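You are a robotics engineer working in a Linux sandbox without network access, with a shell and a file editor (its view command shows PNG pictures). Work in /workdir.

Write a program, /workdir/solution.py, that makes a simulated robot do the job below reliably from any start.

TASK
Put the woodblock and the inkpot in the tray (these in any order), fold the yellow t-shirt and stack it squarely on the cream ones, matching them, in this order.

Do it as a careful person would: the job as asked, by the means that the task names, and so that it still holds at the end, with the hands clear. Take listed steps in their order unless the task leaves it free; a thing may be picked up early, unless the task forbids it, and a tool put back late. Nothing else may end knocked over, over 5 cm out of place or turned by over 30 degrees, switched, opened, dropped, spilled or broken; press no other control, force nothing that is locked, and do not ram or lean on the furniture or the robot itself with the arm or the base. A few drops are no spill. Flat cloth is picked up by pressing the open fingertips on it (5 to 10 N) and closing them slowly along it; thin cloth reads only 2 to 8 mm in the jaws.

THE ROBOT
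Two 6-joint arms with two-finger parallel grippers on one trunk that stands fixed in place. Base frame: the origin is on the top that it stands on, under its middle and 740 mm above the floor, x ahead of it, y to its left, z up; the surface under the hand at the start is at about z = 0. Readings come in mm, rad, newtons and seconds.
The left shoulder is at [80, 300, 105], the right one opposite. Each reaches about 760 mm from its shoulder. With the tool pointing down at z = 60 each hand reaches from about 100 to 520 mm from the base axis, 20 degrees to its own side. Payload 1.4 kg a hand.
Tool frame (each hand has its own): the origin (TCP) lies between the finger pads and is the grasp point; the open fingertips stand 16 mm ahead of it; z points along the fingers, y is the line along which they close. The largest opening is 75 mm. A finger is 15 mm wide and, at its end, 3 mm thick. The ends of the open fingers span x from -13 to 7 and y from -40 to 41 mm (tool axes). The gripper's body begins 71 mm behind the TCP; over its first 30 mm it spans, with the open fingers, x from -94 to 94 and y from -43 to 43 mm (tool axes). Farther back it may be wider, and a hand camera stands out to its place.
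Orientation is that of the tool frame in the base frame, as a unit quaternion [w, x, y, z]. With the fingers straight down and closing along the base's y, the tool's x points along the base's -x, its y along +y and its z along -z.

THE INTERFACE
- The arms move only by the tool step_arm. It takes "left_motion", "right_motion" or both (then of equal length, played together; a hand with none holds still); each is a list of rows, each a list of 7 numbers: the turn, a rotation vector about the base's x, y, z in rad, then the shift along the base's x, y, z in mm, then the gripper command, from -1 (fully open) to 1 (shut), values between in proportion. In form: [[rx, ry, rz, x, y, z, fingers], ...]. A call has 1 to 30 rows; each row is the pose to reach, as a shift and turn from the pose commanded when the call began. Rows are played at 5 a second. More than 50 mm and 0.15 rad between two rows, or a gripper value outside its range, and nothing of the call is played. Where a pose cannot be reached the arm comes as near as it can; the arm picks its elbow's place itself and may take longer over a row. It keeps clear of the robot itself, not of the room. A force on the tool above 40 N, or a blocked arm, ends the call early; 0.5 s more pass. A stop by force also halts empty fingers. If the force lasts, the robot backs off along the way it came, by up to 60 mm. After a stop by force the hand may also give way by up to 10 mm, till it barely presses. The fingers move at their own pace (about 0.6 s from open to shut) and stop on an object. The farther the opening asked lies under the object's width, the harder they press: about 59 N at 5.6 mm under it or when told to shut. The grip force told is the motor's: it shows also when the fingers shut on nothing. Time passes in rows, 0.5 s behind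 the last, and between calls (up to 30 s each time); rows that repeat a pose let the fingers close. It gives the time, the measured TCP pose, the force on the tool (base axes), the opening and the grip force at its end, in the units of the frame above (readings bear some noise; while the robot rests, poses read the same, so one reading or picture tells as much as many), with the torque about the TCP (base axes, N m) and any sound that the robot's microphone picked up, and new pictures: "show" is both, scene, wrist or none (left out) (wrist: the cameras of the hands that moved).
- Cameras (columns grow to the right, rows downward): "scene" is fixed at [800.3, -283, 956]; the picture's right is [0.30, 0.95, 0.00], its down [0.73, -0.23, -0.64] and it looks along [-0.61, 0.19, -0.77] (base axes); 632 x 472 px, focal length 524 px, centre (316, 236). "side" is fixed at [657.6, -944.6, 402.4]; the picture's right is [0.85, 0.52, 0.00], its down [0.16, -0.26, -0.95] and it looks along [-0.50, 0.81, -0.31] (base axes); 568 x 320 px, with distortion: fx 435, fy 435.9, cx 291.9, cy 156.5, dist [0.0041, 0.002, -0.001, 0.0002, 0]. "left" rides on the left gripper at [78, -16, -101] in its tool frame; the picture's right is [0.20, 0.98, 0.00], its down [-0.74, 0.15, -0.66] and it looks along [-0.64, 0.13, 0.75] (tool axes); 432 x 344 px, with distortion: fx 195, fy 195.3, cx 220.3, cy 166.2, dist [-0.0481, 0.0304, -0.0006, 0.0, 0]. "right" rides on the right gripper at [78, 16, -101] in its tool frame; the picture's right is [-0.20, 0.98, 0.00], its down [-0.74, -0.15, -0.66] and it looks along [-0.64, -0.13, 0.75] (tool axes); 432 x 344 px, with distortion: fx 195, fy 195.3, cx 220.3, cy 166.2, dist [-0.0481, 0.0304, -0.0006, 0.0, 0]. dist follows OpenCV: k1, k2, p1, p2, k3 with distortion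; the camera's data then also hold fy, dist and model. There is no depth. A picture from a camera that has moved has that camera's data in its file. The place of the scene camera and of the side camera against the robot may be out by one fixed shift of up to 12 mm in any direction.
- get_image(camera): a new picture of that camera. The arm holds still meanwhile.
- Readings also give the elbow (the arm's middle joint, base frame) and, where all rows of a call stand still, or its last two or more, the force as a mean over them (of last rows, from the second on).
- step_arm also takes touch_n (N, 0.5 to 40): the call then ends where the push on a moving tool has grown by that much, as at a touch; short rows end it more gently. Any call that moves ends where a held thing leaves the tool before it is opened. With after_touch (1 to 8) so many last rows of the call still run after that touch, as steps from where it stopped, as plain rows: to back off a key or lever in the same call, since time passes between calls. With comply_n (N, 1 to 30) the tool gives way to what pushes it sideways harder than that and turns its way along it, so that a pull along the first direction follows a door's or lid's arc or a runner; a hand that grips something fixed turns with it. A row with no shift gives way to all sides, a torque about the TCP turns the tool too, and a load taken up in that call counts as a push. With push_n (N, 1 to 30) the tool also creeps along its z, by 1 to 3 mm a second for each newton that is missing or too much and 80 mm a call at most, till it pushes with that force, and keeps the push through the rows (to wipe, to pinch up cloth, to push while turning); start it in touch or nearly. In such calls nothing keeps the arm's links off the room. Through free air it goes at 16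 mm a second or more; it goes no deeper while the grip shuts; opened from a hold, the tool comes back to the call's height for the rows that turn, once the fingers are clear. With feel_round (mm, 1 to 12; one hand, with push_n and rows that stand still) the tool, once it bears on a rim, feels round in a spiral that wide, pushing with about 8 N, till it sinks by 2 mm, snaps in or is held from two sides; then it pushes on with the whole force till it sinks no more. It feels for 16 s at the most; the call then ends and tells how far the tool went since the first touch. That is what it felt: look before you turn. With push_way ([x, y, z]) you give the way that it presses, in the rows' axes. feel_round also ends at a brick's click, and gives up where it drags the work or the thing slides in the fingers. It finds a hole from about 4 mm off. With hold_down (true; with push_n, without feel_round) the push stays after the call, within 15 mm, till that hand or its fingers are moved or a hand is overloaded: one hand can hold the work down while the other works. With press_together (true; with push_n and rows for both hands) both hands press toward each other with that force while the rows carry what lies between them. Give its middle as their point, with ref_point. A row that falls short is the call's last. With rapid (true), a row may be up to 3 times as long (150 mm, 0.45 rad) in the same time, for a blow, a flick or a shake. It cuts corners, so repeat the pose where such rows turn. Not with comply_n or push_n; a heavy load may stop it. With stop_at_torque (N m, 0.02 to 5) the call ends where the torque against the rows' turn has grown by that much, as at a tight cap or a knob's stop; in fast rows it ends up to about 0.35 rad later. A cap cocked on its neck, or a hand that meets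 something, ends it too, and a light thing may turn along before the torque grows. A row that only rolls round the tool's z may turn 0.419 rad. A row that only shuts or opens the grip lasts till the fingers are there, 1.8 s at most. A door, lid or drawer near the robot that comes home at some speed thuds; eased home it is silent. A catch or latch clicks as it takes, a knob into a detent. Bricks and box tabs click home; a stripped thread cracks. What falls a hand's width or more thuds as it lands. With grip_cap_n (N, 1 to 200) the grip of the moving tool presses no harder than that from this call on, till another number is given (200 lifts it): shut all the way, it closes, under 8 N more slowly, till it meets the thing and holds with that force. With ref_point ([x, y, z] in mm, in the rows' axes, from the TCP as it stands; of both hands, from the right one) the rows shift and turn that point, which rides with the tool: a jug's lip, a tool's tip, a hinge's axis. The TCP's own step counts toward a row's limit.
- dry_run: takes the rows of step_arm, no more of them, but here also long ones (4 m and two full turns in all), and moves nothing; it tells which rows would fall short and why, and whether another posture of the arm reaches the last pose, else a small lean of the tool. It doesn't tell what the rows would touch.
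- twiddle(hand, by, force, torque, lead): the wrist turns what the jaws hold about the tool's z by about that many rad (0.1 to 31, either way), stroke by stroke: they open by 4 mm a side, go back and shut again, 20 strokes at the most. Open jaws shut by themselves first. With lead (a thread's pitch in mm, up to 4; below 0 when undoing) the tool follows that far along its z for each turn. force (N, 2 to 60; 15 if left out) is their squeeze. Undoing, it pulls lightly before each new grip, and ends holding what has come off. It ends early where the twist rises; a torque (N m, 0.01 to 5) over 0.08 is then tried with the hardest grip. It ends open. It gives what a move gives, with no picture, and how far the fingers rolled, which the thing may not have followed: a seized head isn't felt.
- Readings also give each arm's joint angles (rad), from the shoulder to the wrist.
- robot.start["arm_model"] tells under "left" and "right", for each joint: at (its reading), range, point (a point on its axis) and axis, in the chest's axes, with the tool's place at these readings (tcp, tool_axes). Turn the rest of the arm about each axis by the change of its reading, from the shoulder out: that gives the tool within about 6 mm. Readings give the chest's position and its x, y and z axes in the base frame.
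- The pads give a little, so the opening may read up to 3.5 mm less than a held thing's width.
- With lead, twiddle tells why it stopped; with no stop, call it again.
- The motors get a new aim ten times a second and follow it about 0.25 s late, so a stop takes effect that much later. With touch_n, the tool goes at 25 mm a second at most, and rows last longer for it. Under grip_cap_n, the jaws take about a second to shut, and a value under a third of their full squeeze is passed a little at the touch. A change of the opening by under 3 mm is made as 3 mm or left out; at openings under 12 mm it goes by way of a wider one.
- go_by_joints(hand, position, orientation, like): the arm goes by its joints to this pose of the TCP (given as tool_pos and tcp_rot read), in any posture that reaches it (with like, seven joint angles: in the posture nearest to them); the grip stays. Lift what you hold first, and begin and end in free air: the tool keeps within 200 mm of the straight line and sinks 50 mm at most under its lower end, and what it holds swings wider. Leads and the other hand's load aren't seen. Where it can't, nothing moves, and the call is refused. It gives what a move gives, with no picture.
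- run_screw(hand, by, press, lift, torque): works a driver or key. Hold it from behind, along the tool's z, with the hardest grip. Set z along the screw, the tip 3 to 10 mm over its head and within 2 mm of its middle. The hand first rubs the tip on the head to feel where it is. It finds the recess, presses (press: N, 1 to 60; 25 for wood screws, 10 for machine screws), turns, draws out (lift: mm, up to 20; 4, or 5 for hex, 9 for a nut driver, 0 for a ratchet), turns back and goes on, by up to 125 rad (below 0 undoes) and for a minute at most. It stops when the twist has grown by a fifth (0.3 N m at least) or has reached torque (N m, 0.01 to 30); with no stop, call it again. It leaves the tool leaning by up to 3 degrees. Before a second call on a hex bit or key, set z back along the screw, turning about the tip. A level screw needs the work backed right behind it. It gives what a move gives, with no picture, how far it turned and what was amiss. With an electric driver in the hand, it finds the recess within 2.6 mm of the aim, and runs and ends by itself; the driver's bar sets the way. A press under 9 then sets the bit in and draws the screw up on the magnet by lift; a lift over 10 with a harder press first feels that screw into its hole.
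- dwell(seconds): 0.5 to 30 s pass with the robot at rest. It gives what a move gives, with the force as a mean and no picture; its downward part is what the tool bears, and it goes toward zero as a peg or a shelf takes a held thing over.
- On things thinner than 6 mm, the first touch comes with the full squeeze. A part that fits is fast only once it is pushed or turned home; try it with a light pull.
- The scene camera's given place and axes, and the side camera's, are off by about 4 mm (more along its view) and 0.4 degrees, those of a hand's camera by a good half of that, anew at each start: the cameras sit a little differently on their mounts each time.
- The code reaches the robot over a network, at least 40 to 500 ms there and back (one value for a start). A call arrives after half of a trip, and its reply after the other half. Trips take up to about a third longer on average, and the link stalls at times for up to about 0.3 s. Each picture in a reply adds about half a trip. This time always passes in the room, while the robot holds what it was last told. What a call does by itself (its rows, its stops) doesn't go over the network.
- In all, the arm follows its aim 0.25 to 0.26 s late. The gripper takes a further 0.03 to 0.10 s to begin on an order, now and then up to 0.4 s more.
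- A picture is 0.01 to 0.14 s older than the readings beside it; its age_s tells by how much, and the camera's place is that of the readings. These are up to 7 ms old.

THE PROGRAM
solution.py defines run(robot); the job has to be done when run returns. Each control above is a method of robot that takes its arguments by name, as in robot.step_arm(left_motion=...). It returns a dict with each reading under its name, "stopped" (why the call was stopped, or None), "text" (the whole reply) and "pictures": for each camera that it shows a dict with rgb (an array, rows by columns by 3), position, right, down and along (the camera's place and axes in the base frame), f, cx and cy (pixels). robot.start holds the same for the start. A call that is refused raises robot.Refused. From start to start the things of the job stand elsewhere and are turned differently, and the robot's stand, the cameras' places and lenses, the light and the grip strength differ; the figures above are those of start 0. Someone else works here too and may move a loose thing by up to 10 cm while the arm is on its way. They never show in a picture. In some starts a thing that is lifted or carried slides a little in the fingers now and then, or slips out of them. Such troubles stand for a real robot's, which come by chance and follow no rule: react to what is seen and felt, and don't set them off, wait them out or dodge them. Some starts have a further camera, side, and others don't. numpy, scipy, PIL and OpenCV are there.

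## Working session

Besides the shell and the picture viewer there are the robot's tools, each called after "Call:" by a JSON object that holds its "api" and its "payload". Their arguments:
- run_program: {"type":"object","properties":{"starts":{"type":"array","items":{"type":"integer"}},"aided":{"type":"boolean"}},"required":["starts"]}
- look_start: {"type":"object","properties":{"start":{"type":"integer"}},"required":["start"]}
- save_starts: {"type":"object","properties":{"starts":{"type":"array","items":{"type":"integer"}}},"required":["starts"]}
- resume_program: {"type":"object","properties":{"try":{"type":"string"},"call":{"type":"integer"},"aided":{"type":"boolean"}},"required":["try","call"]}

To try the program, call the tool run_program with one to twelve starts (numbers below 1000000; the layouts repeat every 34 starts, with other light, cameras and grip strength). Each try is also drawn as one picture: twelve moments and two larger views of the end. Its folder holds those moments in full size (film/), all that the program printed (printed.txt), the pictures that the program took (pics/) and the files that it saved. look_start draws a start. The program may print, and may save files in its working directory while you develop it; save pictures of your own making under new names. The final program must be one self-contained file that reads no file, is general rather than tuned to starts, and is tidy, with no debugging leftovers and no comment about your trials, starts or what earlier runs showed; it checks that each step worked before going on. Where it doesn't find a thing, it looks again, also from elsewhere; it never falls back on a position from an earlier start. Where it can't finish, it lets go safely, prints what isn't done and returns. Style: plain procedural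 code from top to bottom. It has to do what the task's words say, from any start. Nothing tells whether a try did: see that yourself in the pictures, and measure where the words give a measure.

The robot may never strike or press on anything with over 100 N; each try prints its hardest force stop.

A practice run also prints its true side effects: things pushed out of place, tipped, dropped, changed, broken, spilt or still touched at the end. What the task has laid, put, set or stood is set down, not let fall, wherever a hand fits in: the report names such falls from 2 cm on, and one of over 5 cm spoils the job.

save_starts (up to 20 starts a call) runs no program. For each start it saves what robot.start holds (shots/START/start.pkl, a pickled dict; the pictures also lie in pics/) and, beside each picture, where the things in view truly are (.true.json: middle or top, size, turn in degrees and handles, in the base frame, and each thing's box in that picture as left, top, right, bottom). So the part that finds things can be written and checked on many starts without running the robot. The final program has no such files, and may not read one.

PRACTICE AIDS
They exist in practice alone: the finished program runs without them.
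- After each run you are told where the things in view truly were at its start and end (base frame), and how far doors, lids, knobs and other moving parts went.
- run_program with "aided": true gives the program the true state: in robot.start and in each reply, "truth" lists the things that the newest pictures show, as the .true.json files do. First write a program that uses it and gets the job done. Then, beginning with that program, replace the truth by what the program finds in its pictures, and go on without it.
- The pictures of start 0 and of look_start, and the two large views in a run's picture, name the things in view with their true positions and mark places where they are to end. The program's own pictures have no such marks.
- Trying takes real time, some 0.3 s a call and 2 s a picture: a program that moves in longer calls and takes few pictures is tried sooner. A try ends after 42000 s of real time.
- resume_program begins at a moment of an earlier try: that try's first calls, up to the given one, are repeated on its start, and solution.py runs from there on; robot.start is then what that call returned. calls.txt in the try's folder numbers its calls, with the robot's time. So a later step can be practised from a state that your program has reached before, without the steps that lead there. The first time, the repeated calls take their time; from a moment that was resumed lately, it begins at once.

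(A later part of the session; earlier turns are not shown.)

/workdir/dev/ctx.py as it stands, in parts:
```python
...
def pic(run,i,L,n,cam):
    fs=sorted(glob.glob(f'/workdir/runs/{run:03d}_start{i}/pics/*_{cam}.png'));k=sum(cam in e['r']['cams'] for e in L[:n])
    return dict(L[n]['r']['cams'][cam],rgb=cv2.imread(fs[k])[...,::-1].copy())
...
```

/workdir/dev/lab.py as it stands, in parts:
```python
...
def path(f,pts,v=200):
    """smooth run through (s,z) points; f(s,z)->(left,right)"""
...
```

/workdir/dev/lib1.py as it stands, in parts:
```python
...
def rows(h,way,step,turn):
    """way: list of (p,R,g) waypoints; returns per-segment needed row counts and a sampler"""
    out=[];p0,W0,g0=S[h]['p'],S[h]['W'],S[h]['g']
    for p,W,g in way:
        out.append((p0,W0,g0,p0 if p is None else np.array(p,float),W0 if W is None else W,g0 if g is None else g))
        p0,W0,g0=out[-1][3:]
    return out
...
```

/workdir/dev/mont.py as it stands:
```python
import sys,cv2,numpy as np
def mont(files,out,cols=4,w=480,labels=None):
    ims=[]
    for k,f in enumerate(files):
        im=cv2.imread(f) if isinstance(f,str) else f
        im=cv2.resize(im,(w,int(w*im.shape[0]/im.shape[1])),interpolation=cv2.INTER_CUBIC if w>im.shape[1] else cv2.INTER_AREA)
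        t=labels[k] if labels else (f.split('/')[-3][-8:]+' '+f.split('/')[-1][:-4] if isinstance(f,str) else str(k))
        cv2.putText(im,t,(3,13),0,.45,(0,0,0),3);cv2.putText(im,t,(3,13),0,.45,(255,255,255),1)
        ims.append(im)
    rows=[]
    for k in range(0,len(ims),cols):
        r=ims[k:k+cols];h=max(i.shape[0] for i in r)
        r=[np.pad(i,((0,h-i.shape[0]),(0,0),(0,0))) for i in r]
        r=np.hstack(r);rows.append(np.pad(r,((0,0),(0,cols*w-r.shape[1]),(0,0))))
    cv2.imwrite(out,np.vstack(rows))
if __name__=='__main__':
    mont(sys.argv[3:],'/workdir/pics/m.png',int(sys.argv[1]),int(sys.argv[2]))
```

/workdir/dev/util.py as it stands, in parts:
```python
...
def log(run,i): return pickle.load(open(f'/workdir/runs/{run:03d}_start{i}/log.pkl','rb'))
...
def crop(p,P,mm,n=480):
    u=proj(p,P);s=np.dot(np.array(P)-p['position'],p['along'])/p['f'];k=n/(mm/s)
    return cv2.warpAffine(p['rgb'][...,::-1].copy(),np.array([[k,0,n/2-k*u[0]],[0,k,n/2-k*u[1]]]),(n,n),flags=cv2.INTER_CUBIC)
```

```bash
cd /workdir; cat src/b_eyes.py src/d_things.py; cat dev/sheet.py dev/spy.py dev/var.py dev/pair.sh
```

```text
# ---------------------------------------------------------------- seeing

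CELL = 2.0
CORNER = np.array([0.0, -840.0])
GRID = np.stack(np.meshgrid(np.arange(0, 680, CELL), np.arange(-840, 760, CELL), indexing="ij"), -1)
SQUARE = np.array([[-0.5, -0.5], [0.5, -0.5], [0.5, 0.5], [-0.5, 0.5]])
PILE_TOP, PILE_LENGTH, PILE_WIDTH, TRAY_FLOOR = 48.0, 229.0, 189.0, 10.0
# Each rigid thing's outline in its own frame, and the heights of its foot and its top.
SHAPES = {"tray": (SQUARE * [85, 180], 6.0, 28.0),
          "pile": (np.array([[-98, -55], [-86, -89], [103, -80], [108, 0], [103, 80], [-86, 89], [-98, 55]], float),
                   PILE_TOP, PILE_TOP),
          "inkpot": (21 * unit(np.arange(0, 360, 20)).T, 0.0, 40.0),
          "woodblock": (SQUARE * [48, 36], 0.0, 20.0)}
# The shirt's upper edge: how far it lies below the neck's points, at these distances from its middle.
EDGE_ACROSS, EDGE_BELOW = [0, 25, 40, 54, 67, 100, 140], [13, 12, 8, 0, 10, 29, 45]


def project(camera, points):
    """Pixels of points, and their depths."""
    rays = np.asarray(points, float) - camera["position"]
    depth = rays @ camera["along"]
    x, y = (rays @ camera[axis] / np.maximum(depth, 1.0) for axis in ("right", "down"))
    x, y = np.clip(x, -3, 3), np.clip(y, -3, 3)
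    if camera.get("dist") is not None:
        k1, k2, p1, p2, k3 = camera["dist"]
        r = np.minimum(x * x + y * y, 3.0)
        scale = 1 + r * (k1 + r * (k2 + r * k3))
        x, y = (x * scale + 2 * p1 * x * y + p2 * (r + 2 * x * x), y * scale + p1 * (r + 2 * y * y) + 2 * p2 * x * y)
    pixels = np.stack([camera["f"] * x + camera["cx"], camera.get("fy", camera["f"]) * y + camera["cy"]], -1)
    return pixels, depth


def at_height(points, z):
    points = np.asarray(points, float)
    return np.concatenate([points, np.broadcast_to(z, points.shape[:-1])[..., None]], -1)


def from_above(camera, image, z, grid=GRID):
    """An image of the camera's, drawn onto a level grid at height z; 0 where the camera does not look."""
    pixels, depth = project(camera, at_height(grid, z))
    pixels = np.where(depth[..., None] > 1, pixels, -9).astype(np.float32)
    return cv2.remap(image.astype(np.float32), pixels[..., 0], pixels[..., 1], cv2.INTER_LINEAR)


def read_map(image, points):
    """The values of a map at points on the table."""
    cells = ((np.asarray(points) - CORNER) / CELL).astype(np.float32)
    flat = cells.reshape(-1, 2)
    flat = np.pad(flat, ((0, -len(flat) % 256), (0, 0))).reshape(-1, 256, 2)
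    values = cv2.remap(image.astype(np.float32), flat[..., 1], flat[..., 0], cv2.INTER_LINEAR)
    return values.ravel()[:cells.size // 2].reshape(cells.shape[:-1])


def shadow_of(camera, balls, margin):
    """The pixels that these balls of an arm cover."""
    mask = np.zeros(camera["rgb"].shape[:2], np.uint8)
    pixels, depths = project(camera, balls)
    for pixel, depth, radius in zip(pixels, depths, RADII):
        if depth > radius:
            cv2.circle(mask, tuple(pixel.astype(int)), int(camera["f"] * (radius + margin) / depth), 1, -1)
    return mask > 0


def own_fingers(camera, hand):
    """The pixels of a hand's camera that show the hand itself."""
    mask = np.zeros(camera["rgb"].shape[:2], np.uint8)
    half = now[hand + "_grip_width"] / 2
    parts = [[(x, side * (half + y), z) for x, y, z in
              ((6, -1, 1), (6, 5, 1), (-13, -1, 1), (-13, 5, 1), (-80, -1, -80), (-80, 27, -80),
               (-2, -1, -80), (-2, 27, -75), (-2, 25, -62))] for side in (-1, 1)]
    parts.append([(x, y, z) for x in (-4, -90) for y in (-58, 58) for z in (-84, -150)])
    for part in parts:
        pixels = project(camera, tip_of(hand) + np.array(part) @ tool_axes(hand).T)[0]
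        cv2.fillConvexPoly(mask, cv2.convexHull(pixels.astype(np.int32)), 1)
    return cv2.dilate(mask, np.ones((7, 7), np.uint8)) > 0


def hues(camera):
    """A picture's colours as logarithms: red over green, green over blue, and green."""
    red, green, blue = np.moveaxis(np.log(cv2.GaussianBlur(camera["rgb"].astype(np.float32), (0, 0), 0.7) + 4), 2, 0)
    return np.stack([red - green, green - blue, green], -1)


def table_hues(camera):
    """The colour of the bare table in this camera, against which all other colours are judged."""
    samples = from_above(camera, hues(camera), 0.0, GRID[50:235:3, 210:720:3]).reshape(-1, 3)
    return np.median(samples[(abs(samples[:, :2] - [-0.03, 0.12]).max(1) < 0.2) & (samples[:, 2] > 4.3)], 0)


def look(name):
    """The newest picture of a camera, with its colours and the pixels that the arms leave free."""
    pictures = now.get("pictures") or {}
    camera = dict(pictures[name] if name in pictures else now["robot"].get_image(camera=name)["pictures"][name])
    camera["position"] = camera["position"] + now["scene shift"] * (name == "scene")
    camera["warm"], camera["golden"], camera["bright"] = np.moveaxis(hues(camera) - now["table"][name], 2, 0)
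    covered = [own_fingers(camera, hand) if hand == name else shadow_of(camera, balls_of(hand), 12) for hand in HANDS]
    camera["free"] = ~(covered[0] | covered[1])
    return camera


def likeness(camera, name):
    """+1 where a picture has this thing's colour, -1 where it has another, 0 where something is in the way."""
    warm, golden, bright = camera["warm"], camera["golden"], camera["bright"]
    margins = {"tray": (-golden - 0.24, -warm - 0.05),
               "pile": ((bright - 0.25) / 2, 0.11 - golden),
               "inkpot": (golden / 2 - warm - 0.12, golden + 0.06, -warm - 0.06),
               "woodblock": ((warm + golden - 0.18) / 2, warm + 0.08, golden - warm + 0.09),
               "shirt": (golden - 0.37, golden - 1.3 * warm - 0.14)}[name]
    score = np.clip(np.min(margins, 0) / 0.06, -1, 1)
    clear = camera["free"] & (likeness(camera, "inkpot") <= 0) if name == "tray" else camera["free"]
    return np.where(clear, score, np.maximum(score, 0) * (name != "pile"))


def fit_shape(camera, score, name, guess, lift):
    """The frame near guess in which a thing's silhouette best covers its colour, and the goodness of that fit."""
    outline, foot, top = SHAPES[name]
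    size = np.linalg.norm(outline, axis=1).max()
    cell = size / 70
    steps = np.arange(-130, 131) * cell
    seen = from_above(camera, score, top + lift, guess[:2] + np.stack(np.meshgrid(steps, steps, indexing="ij"), -1))
    eye = np.asarray(camera["position"])
    shrink = (eye[2] - top - lift) / (eye[2] - foot - lift)

    def masks(frame):
        corners = np.array([placed(frame, *corner) for corner in outline])
        for points in (corners, np.vstack([corners, eye[:2] + shrink * (corners - eye[:2])])):
            cells = np.round(16 * ((points - guess[:2])[:, ::-1] / cell + 130)).astype(np.int32)
            yield cv2.fillConvexPoly(np.zeros(seen.shape, np.uint8), cv2.convexHull(cells), 1, shift=4)

    on_top, on_sides = np.minimum(seen, 0) * 0.7, np.maximum(seen, 0.3 * seen)

    def cover(frame):
        return sum(cv2.mean(values, mask)[0] * cv2.countNonZero(mask)
                   for values, mask in zip((on_top, on_sides), masks(frame)))

    frames = [np.add(guess, [0, 0, turn]) for turn in (range(0, 180, 30) if name == "woodblock" else [0])]
    moves = np.vstack([np.zeros(3), np.eye(3), -np.eye(3)]) * [1, 1, 70 / size * (name != "inkpot")]
    for step in np.repeat([8, 4, 2, 1], 5) * cell:
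        frames = [max(frame + step * moves, key=cover) for frame in frames]
        frames = sorted(frames, key=cover)[-1 if step < 5 * cell else 0:]
    face, whole = masks(frames[-1])
    ring = cv2.dilate(whole, np.ones((41, 41))) - cv2.dilate(whole, np.ones((11, 11)))
    return frames[-1], cv2.mean(np.maximum(seen, 0), face)[0] - 2 * cv2.mean(np.maximum(seen, 0), ring)[0]


def find(name, camera, near=(330, 200), within=560, lift=0.0, misses=()):
    """The frame of a rigid thing that this picture shows near a place, or None; misses were tried in vain."""
    outline, _, top = SHAPES[name]
    score = likeness(camera, name)
    seen = np.maximum(from_above(camera, score, top + lift), 0)
    width = np.ptp(outline, axis=0).mean() / CELL
    response = cv2.blur(seen, (int(width),) * 2) - cv2.blur(seen, (int(2.5 * width),) * 2)
    response[np.linalg.norm(GRID - near[:2], axis=-1) > within] = 0
    fits = [(None, 0.35 if name == "tray" else 0.55)]
    for _ in range(3):
        peak = np.unravel_index(response.argmax(), response.shape)
        if response[peak] > 0.2:
            frame, goodness = fit_shape(camera, score, name, np.append(GRID[peak], 0), lift)
            fits.append((frame, goodness - 0.2 * sum(np.linalg.norm(frame[:2] - miss[:2]) < 40 for miss in misses)))
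        response[np.linalg.norm(GRID - GRID[peak], axis=-1) < 1.2 * width * CELL] = 0
    now.setdefault("fits", []).append((name, [round(fit[1], 2) for fit in fits[1:]]))
    return max(fits, key=lambda fit: fit[1])[0]


def outline_of(mask):
    """Points along the border of the largest patch of a map."""
    contours = cv2.findContours(mask.astype(np.uint8), cv2.RETR_EXTERNAL, cv2.CHAIN_APPROX_NONE)[0]
    return CORNER + CELL * max(contours, key=cv2.contourArea)[:, 0, ::-1] if contours else np.zeros((0, 2))


def shirt_map(camera, z):
    """The yellow shirt from above: +1 on it (its print too), -1 beside it, 0 where that is not seen."""
    seen = from_above(camera, likeness(camera, "shirt"), z)
    patch = np.zeros(seen.shape, np.uint8)
    outline = outline_of(cv2.morphologyEx((seen > 0.1).astype(np.uint8), cv2.MORPH_OPEN, np.ones((3, 3))))
    if len(outline) > 50:
        cv2.fillPoly(patch, [((outline - CORNER) / CELL)[:, ::-1].astype(np.int32)], 1)
    core, near = cv2.erode(patch, np.ones((3, 3))) > 0, cv2.dilate(patch, np.ones((5, 5))) > 0
    return np.where(core, 1, np.where(near, seen, -abs(seen))).astype(np.float32)


def distance_to_edge(shirt):
    """Signed distance to the shirt's edge, positive outside."""
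    inside = (shirt > 0).astype(np.uint8)
    return CELL * (cv2.distanceTransform(1 - inside, cv2.DIST_L2, 5) - cv2.distanceTransform(inside, cv2.DIST_L2, 5)
                   + inside - 0.5)


def find_collar(shirt, guess, doubt):
    """The misfit and the frame of the shirt's upper edge (between the neck's points, down the body) near a guess."""
    across = np.arange(-132.0, 133.0, 6.0)
    line = np.stack([np.interp(abs(across), EDGE_ACROSS, EDGE_BELOW), across], -1)
    weights = np.interp(abs(across), [70, 132], [1, 0.5])
    # The back of the neck may lie lower than it does on a flat shirt.
    leeway = np.interp(abs(across), [20, 50], [0.3, 1])
    distance = distance_to_edge(shirt)

    def misfit(frames):
        along = unit(frames[:, 2]).T[:, None]
        points = frames[:, None, :2] + line[:, :1] * along + line[:, 1:] * along[..., ::-1] * [-1, 1]
        beyond, outside = read_map(shirt, points - 9 * along), read_map(distance, points)
        errors = np.where(abs(beyond) < 0.05, 3, np.minimum(np.maximum(-outside, outside * leeway), 9))
        return (errors + 4 * (beyond > 0.5)) @ weights / weights.sum()

    steps = np.stack(np.meshgrid(*[np.linspace(-1, 1, 25)] * 3), -1).reshape(-1, 3)
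    frames = guess + steps * doubt
    for spread in (0.12, 0.02):
        costs = misfit(frames) + 0.6 * (((frames - guess) / doubt) ** 2).sum(1)
        frames = frames[costs.argmin()] + steps[::7] * spread * doubt
    return misfit(frames).min(), frames[misfit(frames).argmin()]


def edge_along(shirt, start, heading, length):
    """How far from start, going along heading, the shirt is first seen; nan where its edge is hidden."""
    steps = np.arange(0.0, length)
    values = read_map(shirt, start + steps[:, None] * unit(heading))
    first = np.argmax(values > 0.1)
    return steps[first] - 0.5 if first > 4 and values[first - 4] < -0.3 else np.nan


def end_of(shirt, heading, radius, near=None):
    """The middle of the cloth within radius of the shirt's farthest point along heading, or None."""
    points = GRID[shirt > 0]
    if near is not None:
        points = points[np.linalg.norm(points - near[:2], axis=1) < 70]
    if len(points) < 100:
        return None
    tip = points[np.argsort(points @ unit(heading))[-6:]].mean(0)
    return points[np.linalg.norm(points - tip, axis=1) < radius].mean(0)


def inside_edge(shirt, point, inward, inset):
    """The point so far inside the shirt's edge, on the line through a point near it; that point if no edge is seen."""
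    depth = edge_along(shirt, point - (inset + 25) * unit(inward), inward, 50)
    return point if np.isnan(depth) else point + (depth - 25) * unit(inward)


# ---------------------------------------------------------------- the things that go in the tray

GRIP_HEIGHT = {"inkpot": 13.0, "woodblock": 5.0}
SLOT = {"inkpot": -40.0, "woodblock": 40.0}


def locate(name, frame, length, width, misses=()):
    """Finds a thing in or near a rectangle: with the scene camera, else with the left hand's from several places."""
    found = find(name, clear_view(frame, length, width, 20), misses=misses)
    for y in frame[1] + np.array([0, -150, 150]):
        if found is None:
            spot = (330, np.clip(y, -50, 600), 230)
            move({"left": swing("left", spot, radial("left", spot), 75)}, 500, wait=1, show="wrist")
            found = find(name, look("left"), tip_of("left"), 330, misses=misses)
    if found is None:
        raise Trouble(f"the {name} is nowhere to be seen")
    return found


def grip_for(name, frame):
    """The easiest yaw and lean for the left hand to take a thing with; a block rather by its narrow way."""
    if name == "inkpot":
        yaws = yaws_for("left", frame, radial("left", frame) + 90, 40)
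    else:
        yaws = yaws_for("left", frame, frame[2] + 90, 0) + [(yaw, 0.6) for yaw, _ in yaws_for("left", frame, frame[2], 0)]
    return grip_options("left", (*frame[:2], GRIP_HEIGHT[name]), yaws)[0][1:3]


def pick_up(name, frame):
    """Closes in on a thing under the left hand's camera and grips it. Tells whether it holds it."""
    yaw, lean = grip_for(name, frame)
    way, height = swing("left", (*frame[:2], TRAVEL), yaw, 75), 62.0
    for _ in range(6):
        move({"left": way + [(*frame[:2], height, yaw)]}, 500 if way else 150, {"left": lean}, wait=1, show="wrist")
        seen = find(name, look("left"), tip_of("left"), 130)
        if seen is None:
            return False
        askew = 0 if name == "inkpot" else wrap(2 * (seen[2] - frame[2])) / 2
        steady = np.linalg.norm(seen[:2] - frame[:2]) < (35 if height > 30 else 10) and abs(askew) < 12
        if steady and height < 30:
            play({"left": [(tip_of("left"), tool_axes("left"), 0)] * 2}, grip_cap_n=40)
            return 28 < now["left_grip_width"] < 54
        frame = seen
        if steady:
            yaw += askew
            way, height = [(*frame[:2], 55, yaw)], GRIP_HEIGHT[name]
        else:
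            yaw, lean = grip_for(name, frame)
            way, height = [(*tip_of("left")[:2], 75), (*frame[:2], 75, yaw)], 62.0
    return False


def set_down(name, tray):
    """Carries what the left hand holds low over the table into the tray. Returns the tray as that hand sees it."""
    start = tip_of("left")
    z = start[2] + 40
    way = [(*start[:2], z - 20), (*start[:2], z), (*placed(tray, 15, 135), z)]
    for _ in range(3):
        slot = placed(tray, 0, SLOT[name])
        _, yaws, leans = best_grips({"left": grip_options("left", (*slot, z), yaws_for("left", slot, tray[2] + 90, 0))})
        way[-1:] = [(*point[:3], yaws["left"]) for point in way[-1:]]
        move({"left": way + [(*slot, z, yaws["left"])]}, 160, leans, wait=1, show="wrist")
        if now["left_grip_width"] < 20:
            return None
        seen = find("tray", look("left"), tip_of("left"), 160)
        if seen is None:
            break
        steady, tray, way = np.linalg.norm(seen[:2] - tray[:2]) < 35, seen, []
        if steady:
            slot = placed(tray, 0, SLOT[name])
            move({"left": [(*slot, z), (*slot, start[2] + TRAY_FLOOR)]}, 80, leans, wait=1, show="wrist")
            let_go(["left"], now["left_grip_width"] + 13)
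            return tray
    move({"left": [(*placed(tray, 15, 135), z), (*start[:2], z), start]}, 160, wait=1)
    return None


def stow(name, tray, pile):
    """Puts a thing in the tray. Returns the tray's frame as the left hand sees it."""
    misses = []
    beside = np.array([*placed(pile, 0, 230), pile[2]])
    frame = find(name, now["overview"])
    for _ in range(6):
        if frame is None:
            frame = locate(name, beside, 340, 260, misses)
        seen = set_down(name, tray) if pick_up(name, frame) else None
        if seen is None and now["opening"]["left"] > 0:
            misses.append(frame)
        if seen is None:
            let_go(["left"], 75)
            tray = locate("tray", tray, 140, 240)
        elif find(name, look("left"), placed(seen, 0, SLOT[name]), 35, TRAY_FLOOR) is not None:
            return seen
        frame = None
    raise Trouble(f"the {name} could not be put in the tray")
"""sheet.py run ids.. : top views of each stage"""
import sys;sys.path.insert(0,'/workdir/dev')
from ctx import *
g=parts('a','b');now=g['now'];run=int(sys.argv[1]);ims=[];labs=[]
def last(L,tag,cam): 
    k=[n for n,e in enumerate(L) if e['tag']==tag and cam in e['r']['cams']];return k
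for i in map(int,sys.argv[2:]):
    L=util.log(run,i);p=pose(util.things(i)['cream1']);row=0
    for tag,z,mm,k in(('shake_out.clear_view',4,520,0),('fold_in_half.clear_view',4,520,0),('fold_in_half.carry',None,560,0),('fold_sides.clear_view',58,460,0),('fold_sides.carry',None,460,0),('see_shirt.clear_view',70,340,0)):
        cam='side' if z is None and last(L,tag,'side') else 'scene';idx=last(L,tag,cam)
        if not idx: ims.append(np.zeros((320,320,3),np.uint8));labs.append('');continue
        e=at(g,run,i,idx[k]);c=now['pictures'][cam];y=[util.yel(x) for x in L[:idx[k]+1] if util.yel(x)][-1];t=np.array(y['centre'])
        if z==70: t=p
        ims.append(util.crop(c,t,mm,320) if z is None else util.topview(c,t[0]-mm/2,t[0]+mm/2,t[1]-mm/2,t[1]+mm/2,z,mm/320));labs.append('%d %s'%(i,tag[:14]))
mont(ims,'/workdir/pics/m.png',6,320,labs)


# ---------------------------------------------------------------- practice logger
import pickle,time,os,sys
LOG=[];TRUTH={};TAG=['start'];VAR={}
class Spy:
    def __init__(s,robot): s.r=robot;s.Refused=robot.Refused;s.start=s.keep(robot.start,None)
    def keep(s,r,args):
        for x in r.get('truth') or []:
            n=x['name']
            if n=='tray' and 'top' in x: n='traytop'
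            if n.startswith('folded'): n='cream%d'%(x['centre'][2]>30)
            TRUTH[n]=x
        q={k:v for k,v in r.items() if k!='pictures'};q['cams']={c:{k:v for k,v in p.items() if k!='rgb'} for c,p in (r.get('pictures') or {}).items()}
        if LOG: LOG[-1]['notes']=now.pop('notes',[])+now.pop('fits',[])
        LOG.append(dict(tag=TAG[0],args=args,r=q,wall=time.time(),strain=now.pop('strain',None),opening=dict(now.get('opening',{})),state={k:now[k] for k in('scene shift',) if k in now}))
        with open('log.pkl','wb') as f: pickle.dump(LOG,f)
        if r.get('stopped') or 'out of reach' in r.get('text',''): print('STOP',TAG[0],r.get('stopped'),[l[:120] for l in r['text'].split('\n') if 'out of reach' in l])
        r={k:v for k,v in r.items() if k!='truth'};r.setdefault('pictures',{});return r
    def name(s):
        f=sys._getframe(2);ns=[]
        while f and f.f_code.co_name!='run': ns.append(f.f_code.co_name);f=f.f_back
        ns=[n for n in ns[::-1] if n not in('move','play','fold_shirt','main','side_look')];TAG[0]='.'.join(ns[:1]+ns[1:][-1:])
    def step_arm(s,**k):
        s.name();r=s.keep(s.r.step_arm(**k),k)
        if k.get('show')=='scene' and not any(now['opening'].values()) and 'side' in s.start['pictures'] and VAR.get('side',1): s.keep(s.r.get_image(camera='side'),{})
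        return r
    def get_image(s,**k): s.name();return s.keep(s.r.get_image(**k),k)
def note(*a): now.setdefault('notes',[]).append(a)
def say(*a): note(*a);print(*[np.round(x,1) if isinstance(x,(float,np.ndarray,np.floating)) else x for x in a])
def side_look():
    if 'side' in now['robot'].start['pictures']: now['robot'].get_image(camera='side')
main=run
def run(robot):
    spy=Spy(robot)
    try:
        if 'before' in globals(): before(spy)
        main(spy)
        if 'after' in globals(): after()
    except Exception as e:
        import traceback;print('TROUBLE',repr(e)[:200],[t.lineno for t in traceback.extract_tb(e.__traceback__)])
    LOG[-1]['notes']=now.pop('notes',[])+now.pop('fits',[])
    with open('log.pkl','wb') as f: pickle.dump(LOG,f)
PILES={0:(359,42),3:(430,-12),9:(339,78),13:(382,62),19:(410,190),22:(389,-15),26:(387,58),24:(404,100),5:(415,97),11:(409,147),1:(431,231),8:(453,308)}
def truepile(): b=TRUTH['cream1'];return np.array([*b['centre'][:2],b['yaw']%180-90])
def before(spy):
    c=[TRUTH[n]['centre'] for n in('cream1',) if n in TRUTH] or [(0,0)];me=min(PILES,key=lambda k:np.hypot(*np.subtract(PILES[k],c[0][:2])));k=list(PILES).index(me)
    V=dict(HOOK=20*(k in(5,9)),SHOULDER=[135,135,135,120][k%4],SPEED=[220,140][k//2%2],FOLD_LINE=[84,84,74][k%3],END=[62,62,54][k%3]);globals().update(V);VAR.update(V,k=k);say('me',me,*V.values())
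def report(t):
    y=TRUTH['yellow t-shirt'];c=in_frame(truepile(),y['corners']);say(t,c.min(0).round(),c.max(0).round(),in_frame(truepile(),y['neck']).round(),y['top_z'])
def after():
    if 'pile' not in now: return
    pile=now['pile'];side_look();report('end');p=placed(pile,70,0);move({'left':swing('left',(*p,200),radial('left',p),50)},500,show='wrist')
    if pile[1]>150 and VAR['k']!=4 or VAR['k']%2: return
    for a,b in((-50,70),(20,70),(85,70),(85,0),(85,-70),(20,-70),(-50,-70)):
        p=placed(pile,a,b);c,y,l=best_grips({'left':grip_options('left',(*p,58),[(radial('left',p),0)])})
        move({'left':[(*tip_of('left')[:2],115),(*p,115,y['left'],30),(*p,56)]},300,l,wait=1)
    let_go(['left']);see_shirt(pile,330,300,68);side_look();report('patted')
#!/bin/bash
# pair.sh "env a" "starts a" "env b" "starts b"
cd /workdir; export Q=1
(eval "$1 OUT=/tmp/o0.png python3 dev/sim.py $2" >/tmp/a.txt 2>&1 & eval "$3 OUT=/tmp/o1.png python3 dev/sim.py $4" >/tmp/b.txt 2>&1; wait); cat /tmp/a.txt /tmp/b.txt | grep -v "strain {}"
[ -z "$NOCLOTH" ] && python3 -c "
import cv2,numpy as np
cv2.imwrite('/workdir/pics/m.png',np.vstack([cv2.imread('/tmp/o%d.png'%k) for k in (0,1)]))"
true
```

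```bash
cd /workdir; python3 dev/sheet.py 7 60 58 39 45 35 42; ls runs; ls runs/*7* | head -30
```

```text
003_start8
004_start0
004_start1
004_start10
004_start15
004_start17
004_start19
004_start22
004_start24
004_start28
004_start29
004_start6
004_start8
005_start0
005_start1
005_start11
005_start13
005_start15
005_start17
005_start19
005_start22
005_start28
005_start3
005_start6
005_start8
006_start1
006_start13
006_start15
006_start17
006_start18
006_start19
006_start24
006_start25
006_start26
006_start3
006_start6
006_start9
007_start34
007_start35
007_start37
007_start39
007_start42
007_start43
007_start45
007_start47
007_start53
007_start56
007_start58
007_start60
runs/004_start17:
calls.txt
film
film.png
log.pkl
pics
printed.txt
solution.py

runs/005_start17:
calls.txt
film
film.png
log.pkl
pics
printed.txt
solution.py

runs/006_start17:
calls.txt
film
film.png
log.pkl
pics
printed.txt
solution.py

runs/007_start34:
calls.txt
film
```

View /workdir/pics/m.png

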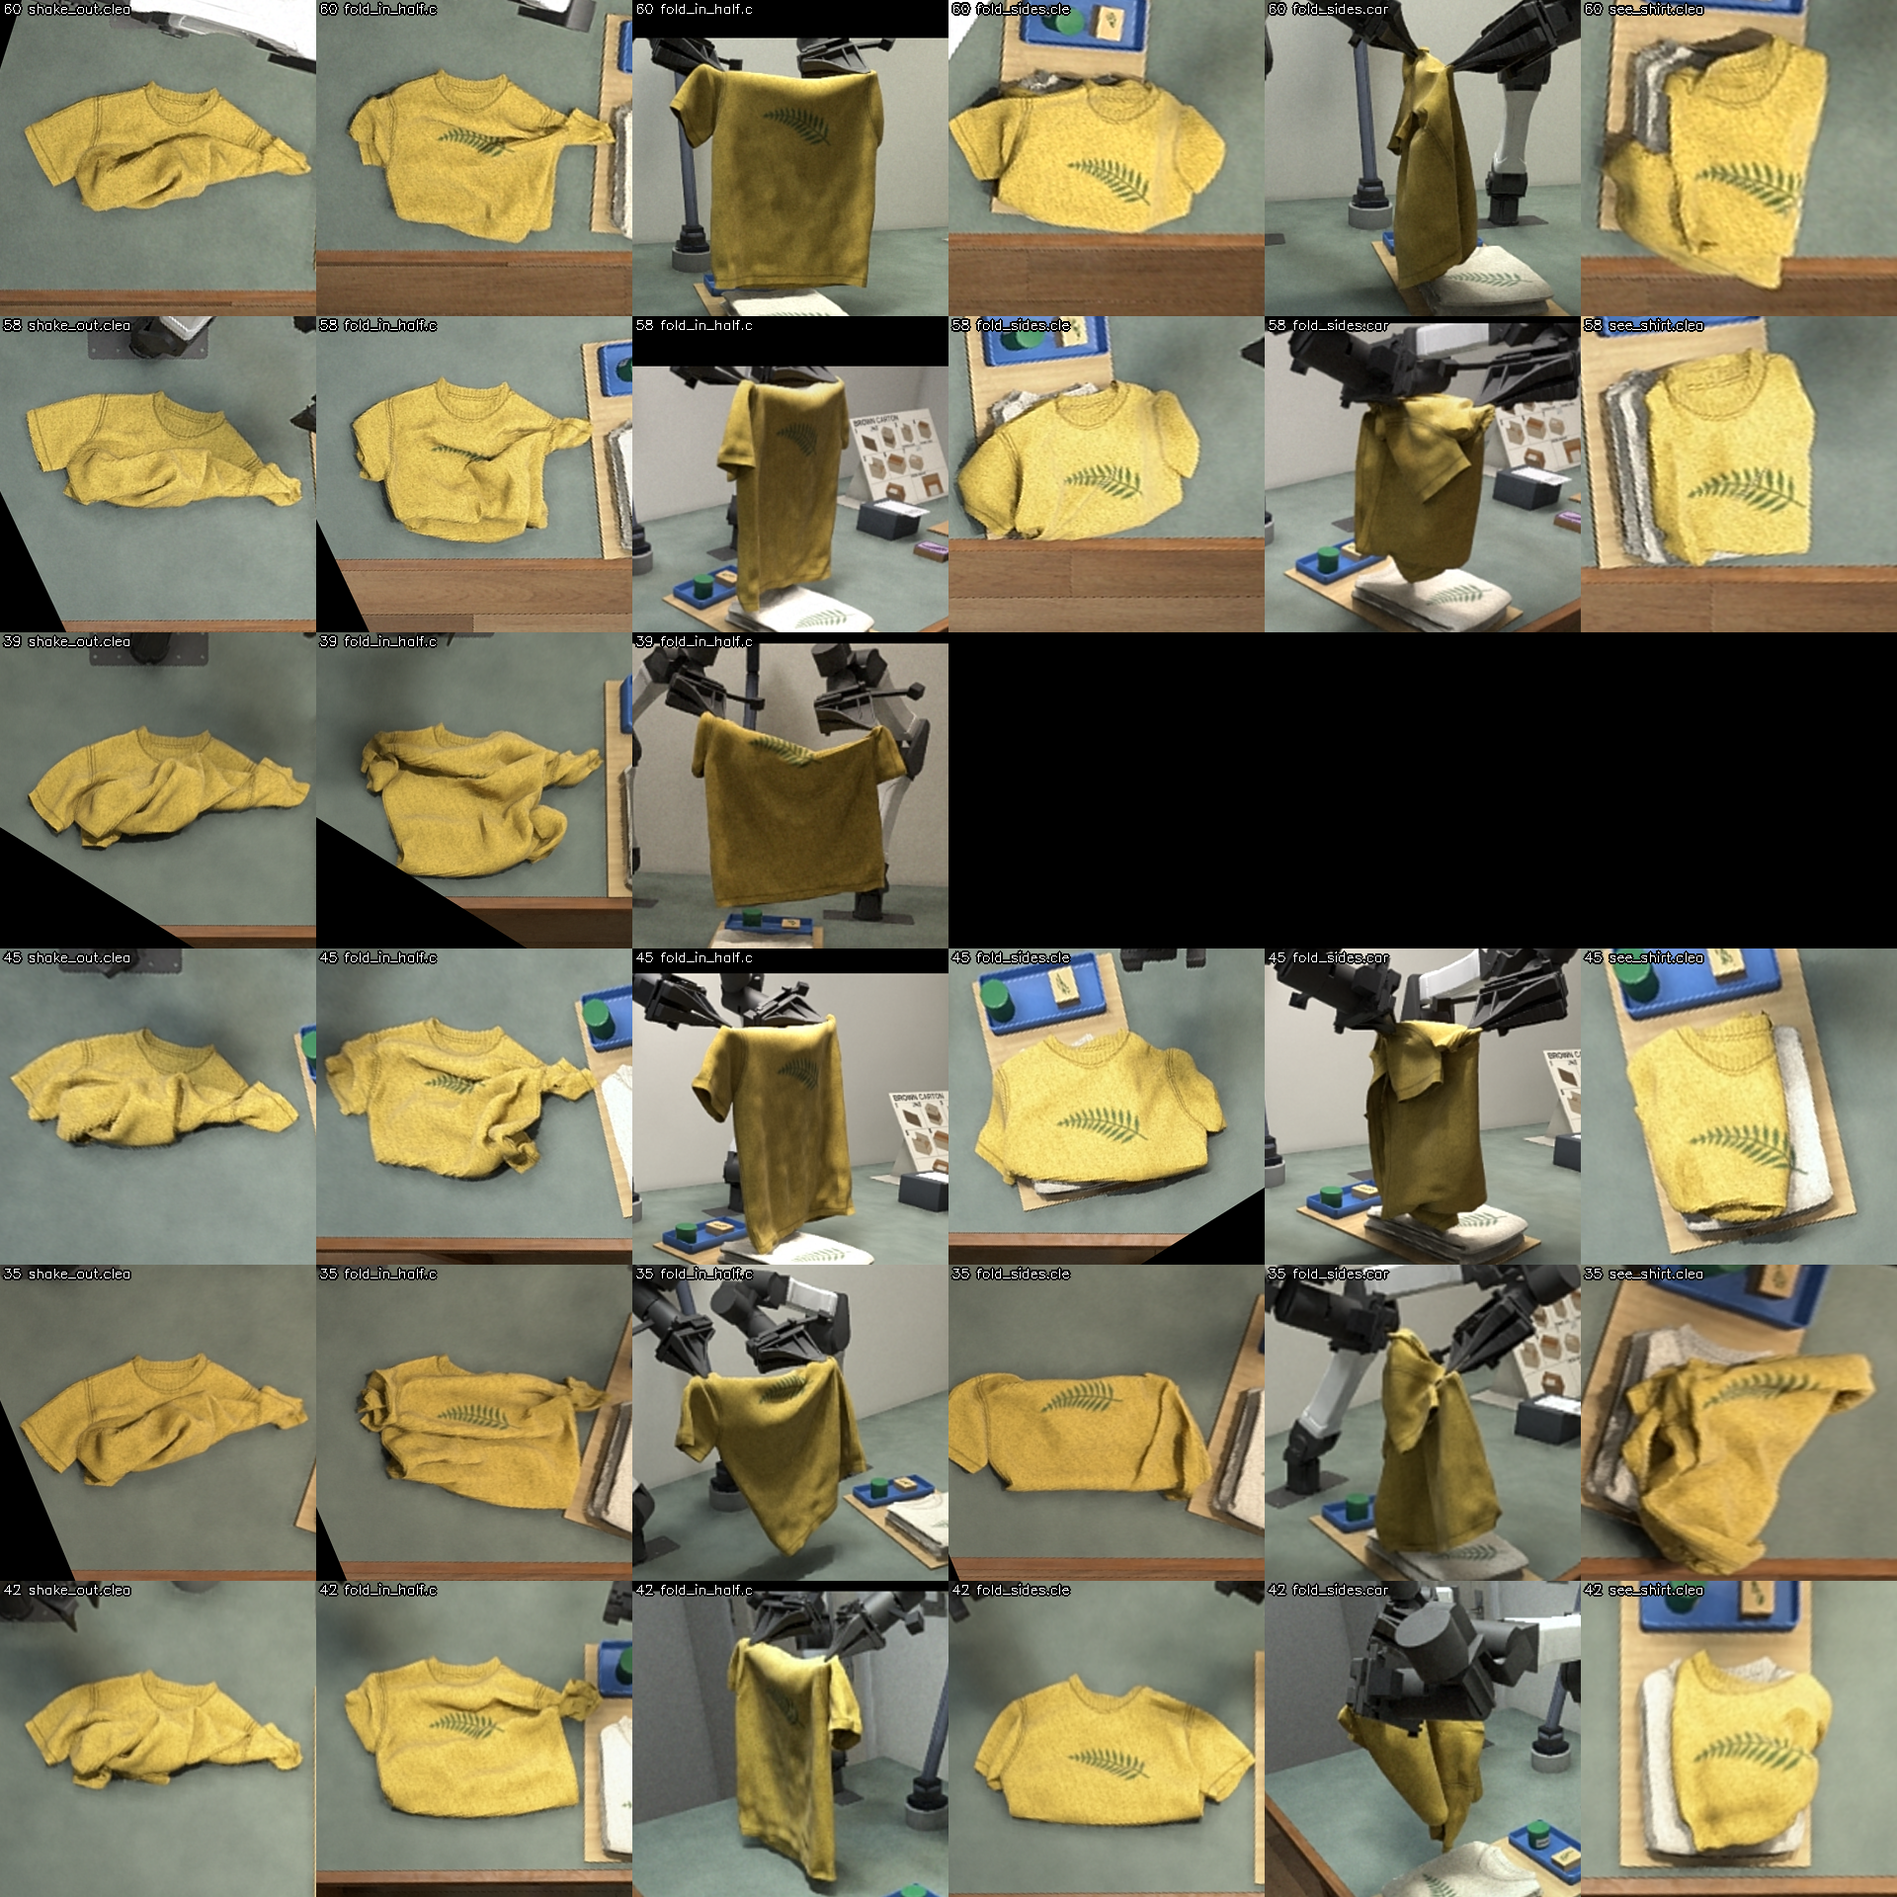

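```bash
cd /workdir; cat dev/ctx.py dev/util.py; python3 - <<'E'
import sys;sys.path.insert(0,'/workdir/dev')
from ctx import *
L=util.log(7,58)
for e in L[::-1]:
    t=e['r'].get('truth')
    if t and any('yellow' in x['name'] for x in t):
        for x in t:
            if 'shirt' in x['name']: print(x)
        break
for n,e in enumerate(L): print(n,e['tag'],list(e['r']['cams']),end=' | ')
E
ls runs/007_start58/film runs/007_start58/pics | head -40
```

```text
"""the program's functions, with the readings of a logged call"""
import sys;sys.path.insert(0,'/workdir/dev');import util,numpy as np,cv2,glob
from mont import mont
def prog(f='/workdir/solution.py'):
    g={};exec(compile(open(f).read(),f,'exec'),g);return g
def parts(*ns):
    g={};exec(compile(''.join(open(f).read() for n in ns for f in glob.glob('/workdir/src/%s_*.py'%n)),'parts','exec'),g);return g
def begin(g,s):
    now=g['now'];now.clear();now.update(s);now['opening']={'left':75.,'right':75.};now['scene']=s['pictures']['scene']
    if 'table_hues' in g: now['table']={c:g['table_hues'](s['pictures'][c]) for c in('scene','left','right')};now['scene shift']=np.zeros(3)
def pic(run,i,L,n,cam):
    fs=sorted(glob.glob(f'/workdir/runs/{run:03d}_start{i}/pics/*_{cam}.png'));k=sum(cam in e['r']['cams'] for e in L[:n])
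    return dict(L[n]['r']['cams'][cam],rgb=cv2.imread(fs[k])[...,::-1].copy())
def at(g,run,i,tag,k=-1):
    """sets now[] to the state after that call; returns the log entry"""
    L=util.log(run,i);idx=tag if isinstance(tag,int) else [n for n,e in enumerate(L) if e['tag']==tag and (e['r']['cams'] or 'left_tool_pos' in e['r'])][k];now=g['now']
    begin(g,dict(L[0]['r'],pictures={c:pic(run,i,L,0,c) for c in L[0]['r']['cams']}))
    for e in L[:idx+1]: now.update({a:b for a,b in e['r'].items() if a!='cams'})
    now['pictures']={c:pic(run,i,L,idx,c) for c in L[idx]['r']['cams']};now['opening']=L[idx].get('opening');now.update(L[idx].get('state',{}));return L[idx]
def pose(x,k=90): return np.array([*x['centre'][:2],x['yaw']%180-k])
import pickle,json,numpy as np,cv2
def proj(p,P):
    d=np.asarray(P,float)-np.array(p['position']);x=d@p['right'];y=d@p['down'];z=d@p['along']
    x,y=x/z,y/z
    if p.get('dist') is not None:
        k1,k2,p1,p2,k3=p['dist'];r=x*x+y*y;s=1+k1*r+k2*r*r+k3*r**3
        x,y=x*s+2*p1*x*y+p2*(r+2*x*x),y*s+p1*(r+2*y*y)+2*p2*x*y
    return np.stack([p['f']*x+p['cx'],p.get('fy',p['f'])*y+p['cy']],-1)
def start(i): return pickle.load(open(f'/workdir/shots/{i%34}/start.pkl','rb'))
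def things(i):
    T={}
    for c in ['side','left','right','scene']:
        for x in json.load(open(f'/workdir/shots/{i%34}/pics/000_{c}.true.json'))['things']:
            n=x['name']
            if n=='tray' and 'top' in x: n='traytop'
            if n.startswith('folded'): n='cream%d'%(x['centre'][2]>30)
            T[n]=x
    return T
def load(f):
    p=json.load(open(f[:-4]+'.json'));p['rgb']=cv2.imread(f)[...,::-1].copy()
    for k in ('position','right','down','along'):p[k]=np.array(p[k])
    return p
import glob
def topview(p,x0=0,x1=620,y0=-800,y1=200,z=3,s=1.):
    X,Y=np.meshgrid(np.arange(x0,x1,s),np.arange(y0,y1,s),indexing='ij')
    uv=proj(p,np.stack([X,Y,z+0*X],-1)).astype(np.float32)
    return cv2.remap(p['rgb'][...,::-1].copy(),uv[...,0],uv[...,1],cv2.INTER_CUBIC)
def log(run,i): return pickle.load(open(f'/workdir/runs/{run:03d}_start{i}/log.pkl','rb'))
def pics(run,i,tag,cam):
    """files of the pictures that camera took in calls with this tag"""
    L=log(run,i);fs=sorted(glob.glob(f'/workdir/runs/{run:03d}_start{i}/pics/*_{cam}.png'))
    tags=[e['tag'] for e in L if cam in e['r']['cams']]
    return [f for f,t in zip(fs,tags) if t==tag]
def yel(e): return ([x for x in e['r'].get('truth') or [] if x['name'].startswith('yel')] or [None])[0]
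def crop(p,P,mm,n=480):
    u=proj(p,P);s=np.dot(np.array(P)-p['position'],p['along'])/p['f'];k=n/(mm/s)
    return cv2.warpAffine(p['rgb'][...,::-1].copy(),np.array([[k,0,n/2-k*u[0]],[0,k,n/2-k*u[1]]]),(n,n),flags=cv2.INTER_CUBIC)
{'name': 'yellow t-shirt', 'centre': [406.0, 107.0, 64.0], 'corners': [[502.0, 38.0, 61.0], [503.0, 172.0, 80.0], [293.0, 173.0, 60.0], [331.0, 9.0, 67.0]], 'top_z': 92.0, 'own_corners': [[319.0, 82.0, 60.0], [339.0, 63.0, 49.0], [368.0, 97.0, 53.0], [411.0, 158.0, 70.0]], 'lies_open': 0.24, 'neck': [305.0, 91.0, 58.0]}
{'name': 'folded cream t-shirt', 'centre': [405.0, 100.0, 37.0], 'size': [189.0, 229.0, 21.0], 'yaw': 97.0, 'tilt': 0, 'foot_top_z': [27.0, 48.0]}
{'name': 'folded cream t-shirt', 'centre': [396.0, 93.0, 16.0], 'size': [189.0, 229.0, 21.0], 'yaw': 95.0, 'tilt': 0, 'foot_top_z': [4.0, 28.0]}
0 start ['scene', 'right', 'left', 'side'] | 1 survey.clear_view ['scene'] | 2 stow.pick_up ['left'] | 3 stow.pick_up ['left'] | 4 stow.pick_up [] | 5 stow.set_down ['left'] | 6 stow.set_down ['left'] | 7 stow.let_go ['left'] | 8 stow.pick_up ['left'] | 9 stow.pick_up ['left'] | 10 stow.pick_up [] | 11 stow.set_down ['left'] | 12 stow.set_down ['left'] | 13 stow.let_go ['left'] | 14  [] | 15 survey.clear_view ['scene'] | 16 drag_out.clear_view ['scene'] | 17 drag_out.hover ['right'] | 18 drag_out.pinch ['right'] | 19 drag_out.pinch ['right'] | 20 drag_out.carry [] | 21 drag_out.let_go ['right'] | 22 shake_out.clear_view ['scene'] | 23 shake_out.hover ['right', 'left'] | 24 shake_out.pinch ['right', 'left'] | 25 shake_out.pinch ['right', 'left'] | 26 shake_out.carry ['scene'] | 27 shake_out.carry ['side'] | 28 shake_out.carry [] | 29 shake_out.let_go ['right', 'left'] | 30 fold_in_half.clear_view ['scene'] | 31 fold_in_half.hover ['right', 'left']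 | 32 fold_in_half.pinch ['right', 'left'] | 33 fold_in_half.pinch ['right', 'left'] | 34 fold_in_half.carry ['scene'] | 35 fold_in_half.carry ['side'] | 36 fold_in_half.carry ['scene'] | 37 fold_in_half.carry ['side'] | 38 fold_in_half.carry [] | 39 fold_in_half.carry ['right', 'left'] | 40 fold_in_half.let_go ['right', 'left'] | 41 fold_sides.clear_view ['scene'] | 42 fold_sides.hover ['left'] | 43 fold_sides.pinch ['left'] | 44 fold_sides.pinch ['left'] | 45 fold_sides.hover ['right', 'left'] | 46 fold_sides.pinch ['right', 'left'] | 47 fold_sides.pinch ['right'] | 48 fold_sides.carry ['scene'] | 49 fold_sides.carry ['side'] | 50 fold_sides.carry ['scene'] | 51 fold_sides.carry ['side'] | 52 fold_sides.carry [] | 53 fold_sides.carry ['right', 'left'] | 54 fold_sides.let_go ['right', 'left'] | 55 see_shirt.clear_view ['scene'] | 56 after ['side'] | 57 after ['left'] | runs/007_start58/film:
00_0s.png
01_8s.png
02_25s.png
03_33s.png
04_45s.png
05_54s.png
06_66s.png
07_82s.png
08_91s.png
09_105s.png
10_118s.png
11_128s.png

runs/007_start58/pics:
000_left.json
000_left.png
000_right.json
000_right.png
000_scene.json
000_scene.png
000_side.json
000_side.png
001_scene.json
001_scene.png
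002_left.json
002_left.png
003_left.json
003_left.png
006_left.json
006_left.png
007_left.json
007_left.png
009_left.json
009_left.png
010_left.json
010_left.png
011_left.json
011_left.png
014_left.json
```

```bash
cd /workdir; cat > dev/strip.py <<'E'
"""strip.py run tagprefix ids.. : crops of every side/scene picture from a tag on"""
import sys;sys.path.insert(0,'/workdir/dev')
from ctx import *
run=int(sys.argv[1]);pre=sys.argv[2];cam=sys.argv[3];mm=float(sys.argv[4]);ims=[];labs=[];N=0;rows=[]
for i in map(int,sys.argv[5:]):
    L=util.log(run,i);row=[]
    for n,e in enumerate(L):
        if any(e['tag'].startswith(p) for p in pre.split(',')) and cam in e['r']['cams']:
            c=pic(run,i,L,n,cam);y=[util.yel(x) for x in L[:n+1] if util.yel(x)][-1]
            row.append((util.crop(c,np.array(y['centre']),mm,380) if cam in('side','scene') else cv2.resize(c['rgb'][...,::-1],(380,380)),'%d %d %s'%(i,n,e['tag'][-12:])))
    rows.append(row)
N=min(max(map(len,rows)),5)
for r in rows:
    r=r[:N]+[(np.zeros((380,380,3),np.uint8),'')]*(N-len(r));ims+=[x[0] for x in r];labs+=[x[1] for x in r]
mont(ims,'/workdir/pics/m.png',N,380,labs)
E
python3 dev/strip.py 7 fold_sides.carry,after side 400 58 47 45 42 53
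```

```text
(no output)
```

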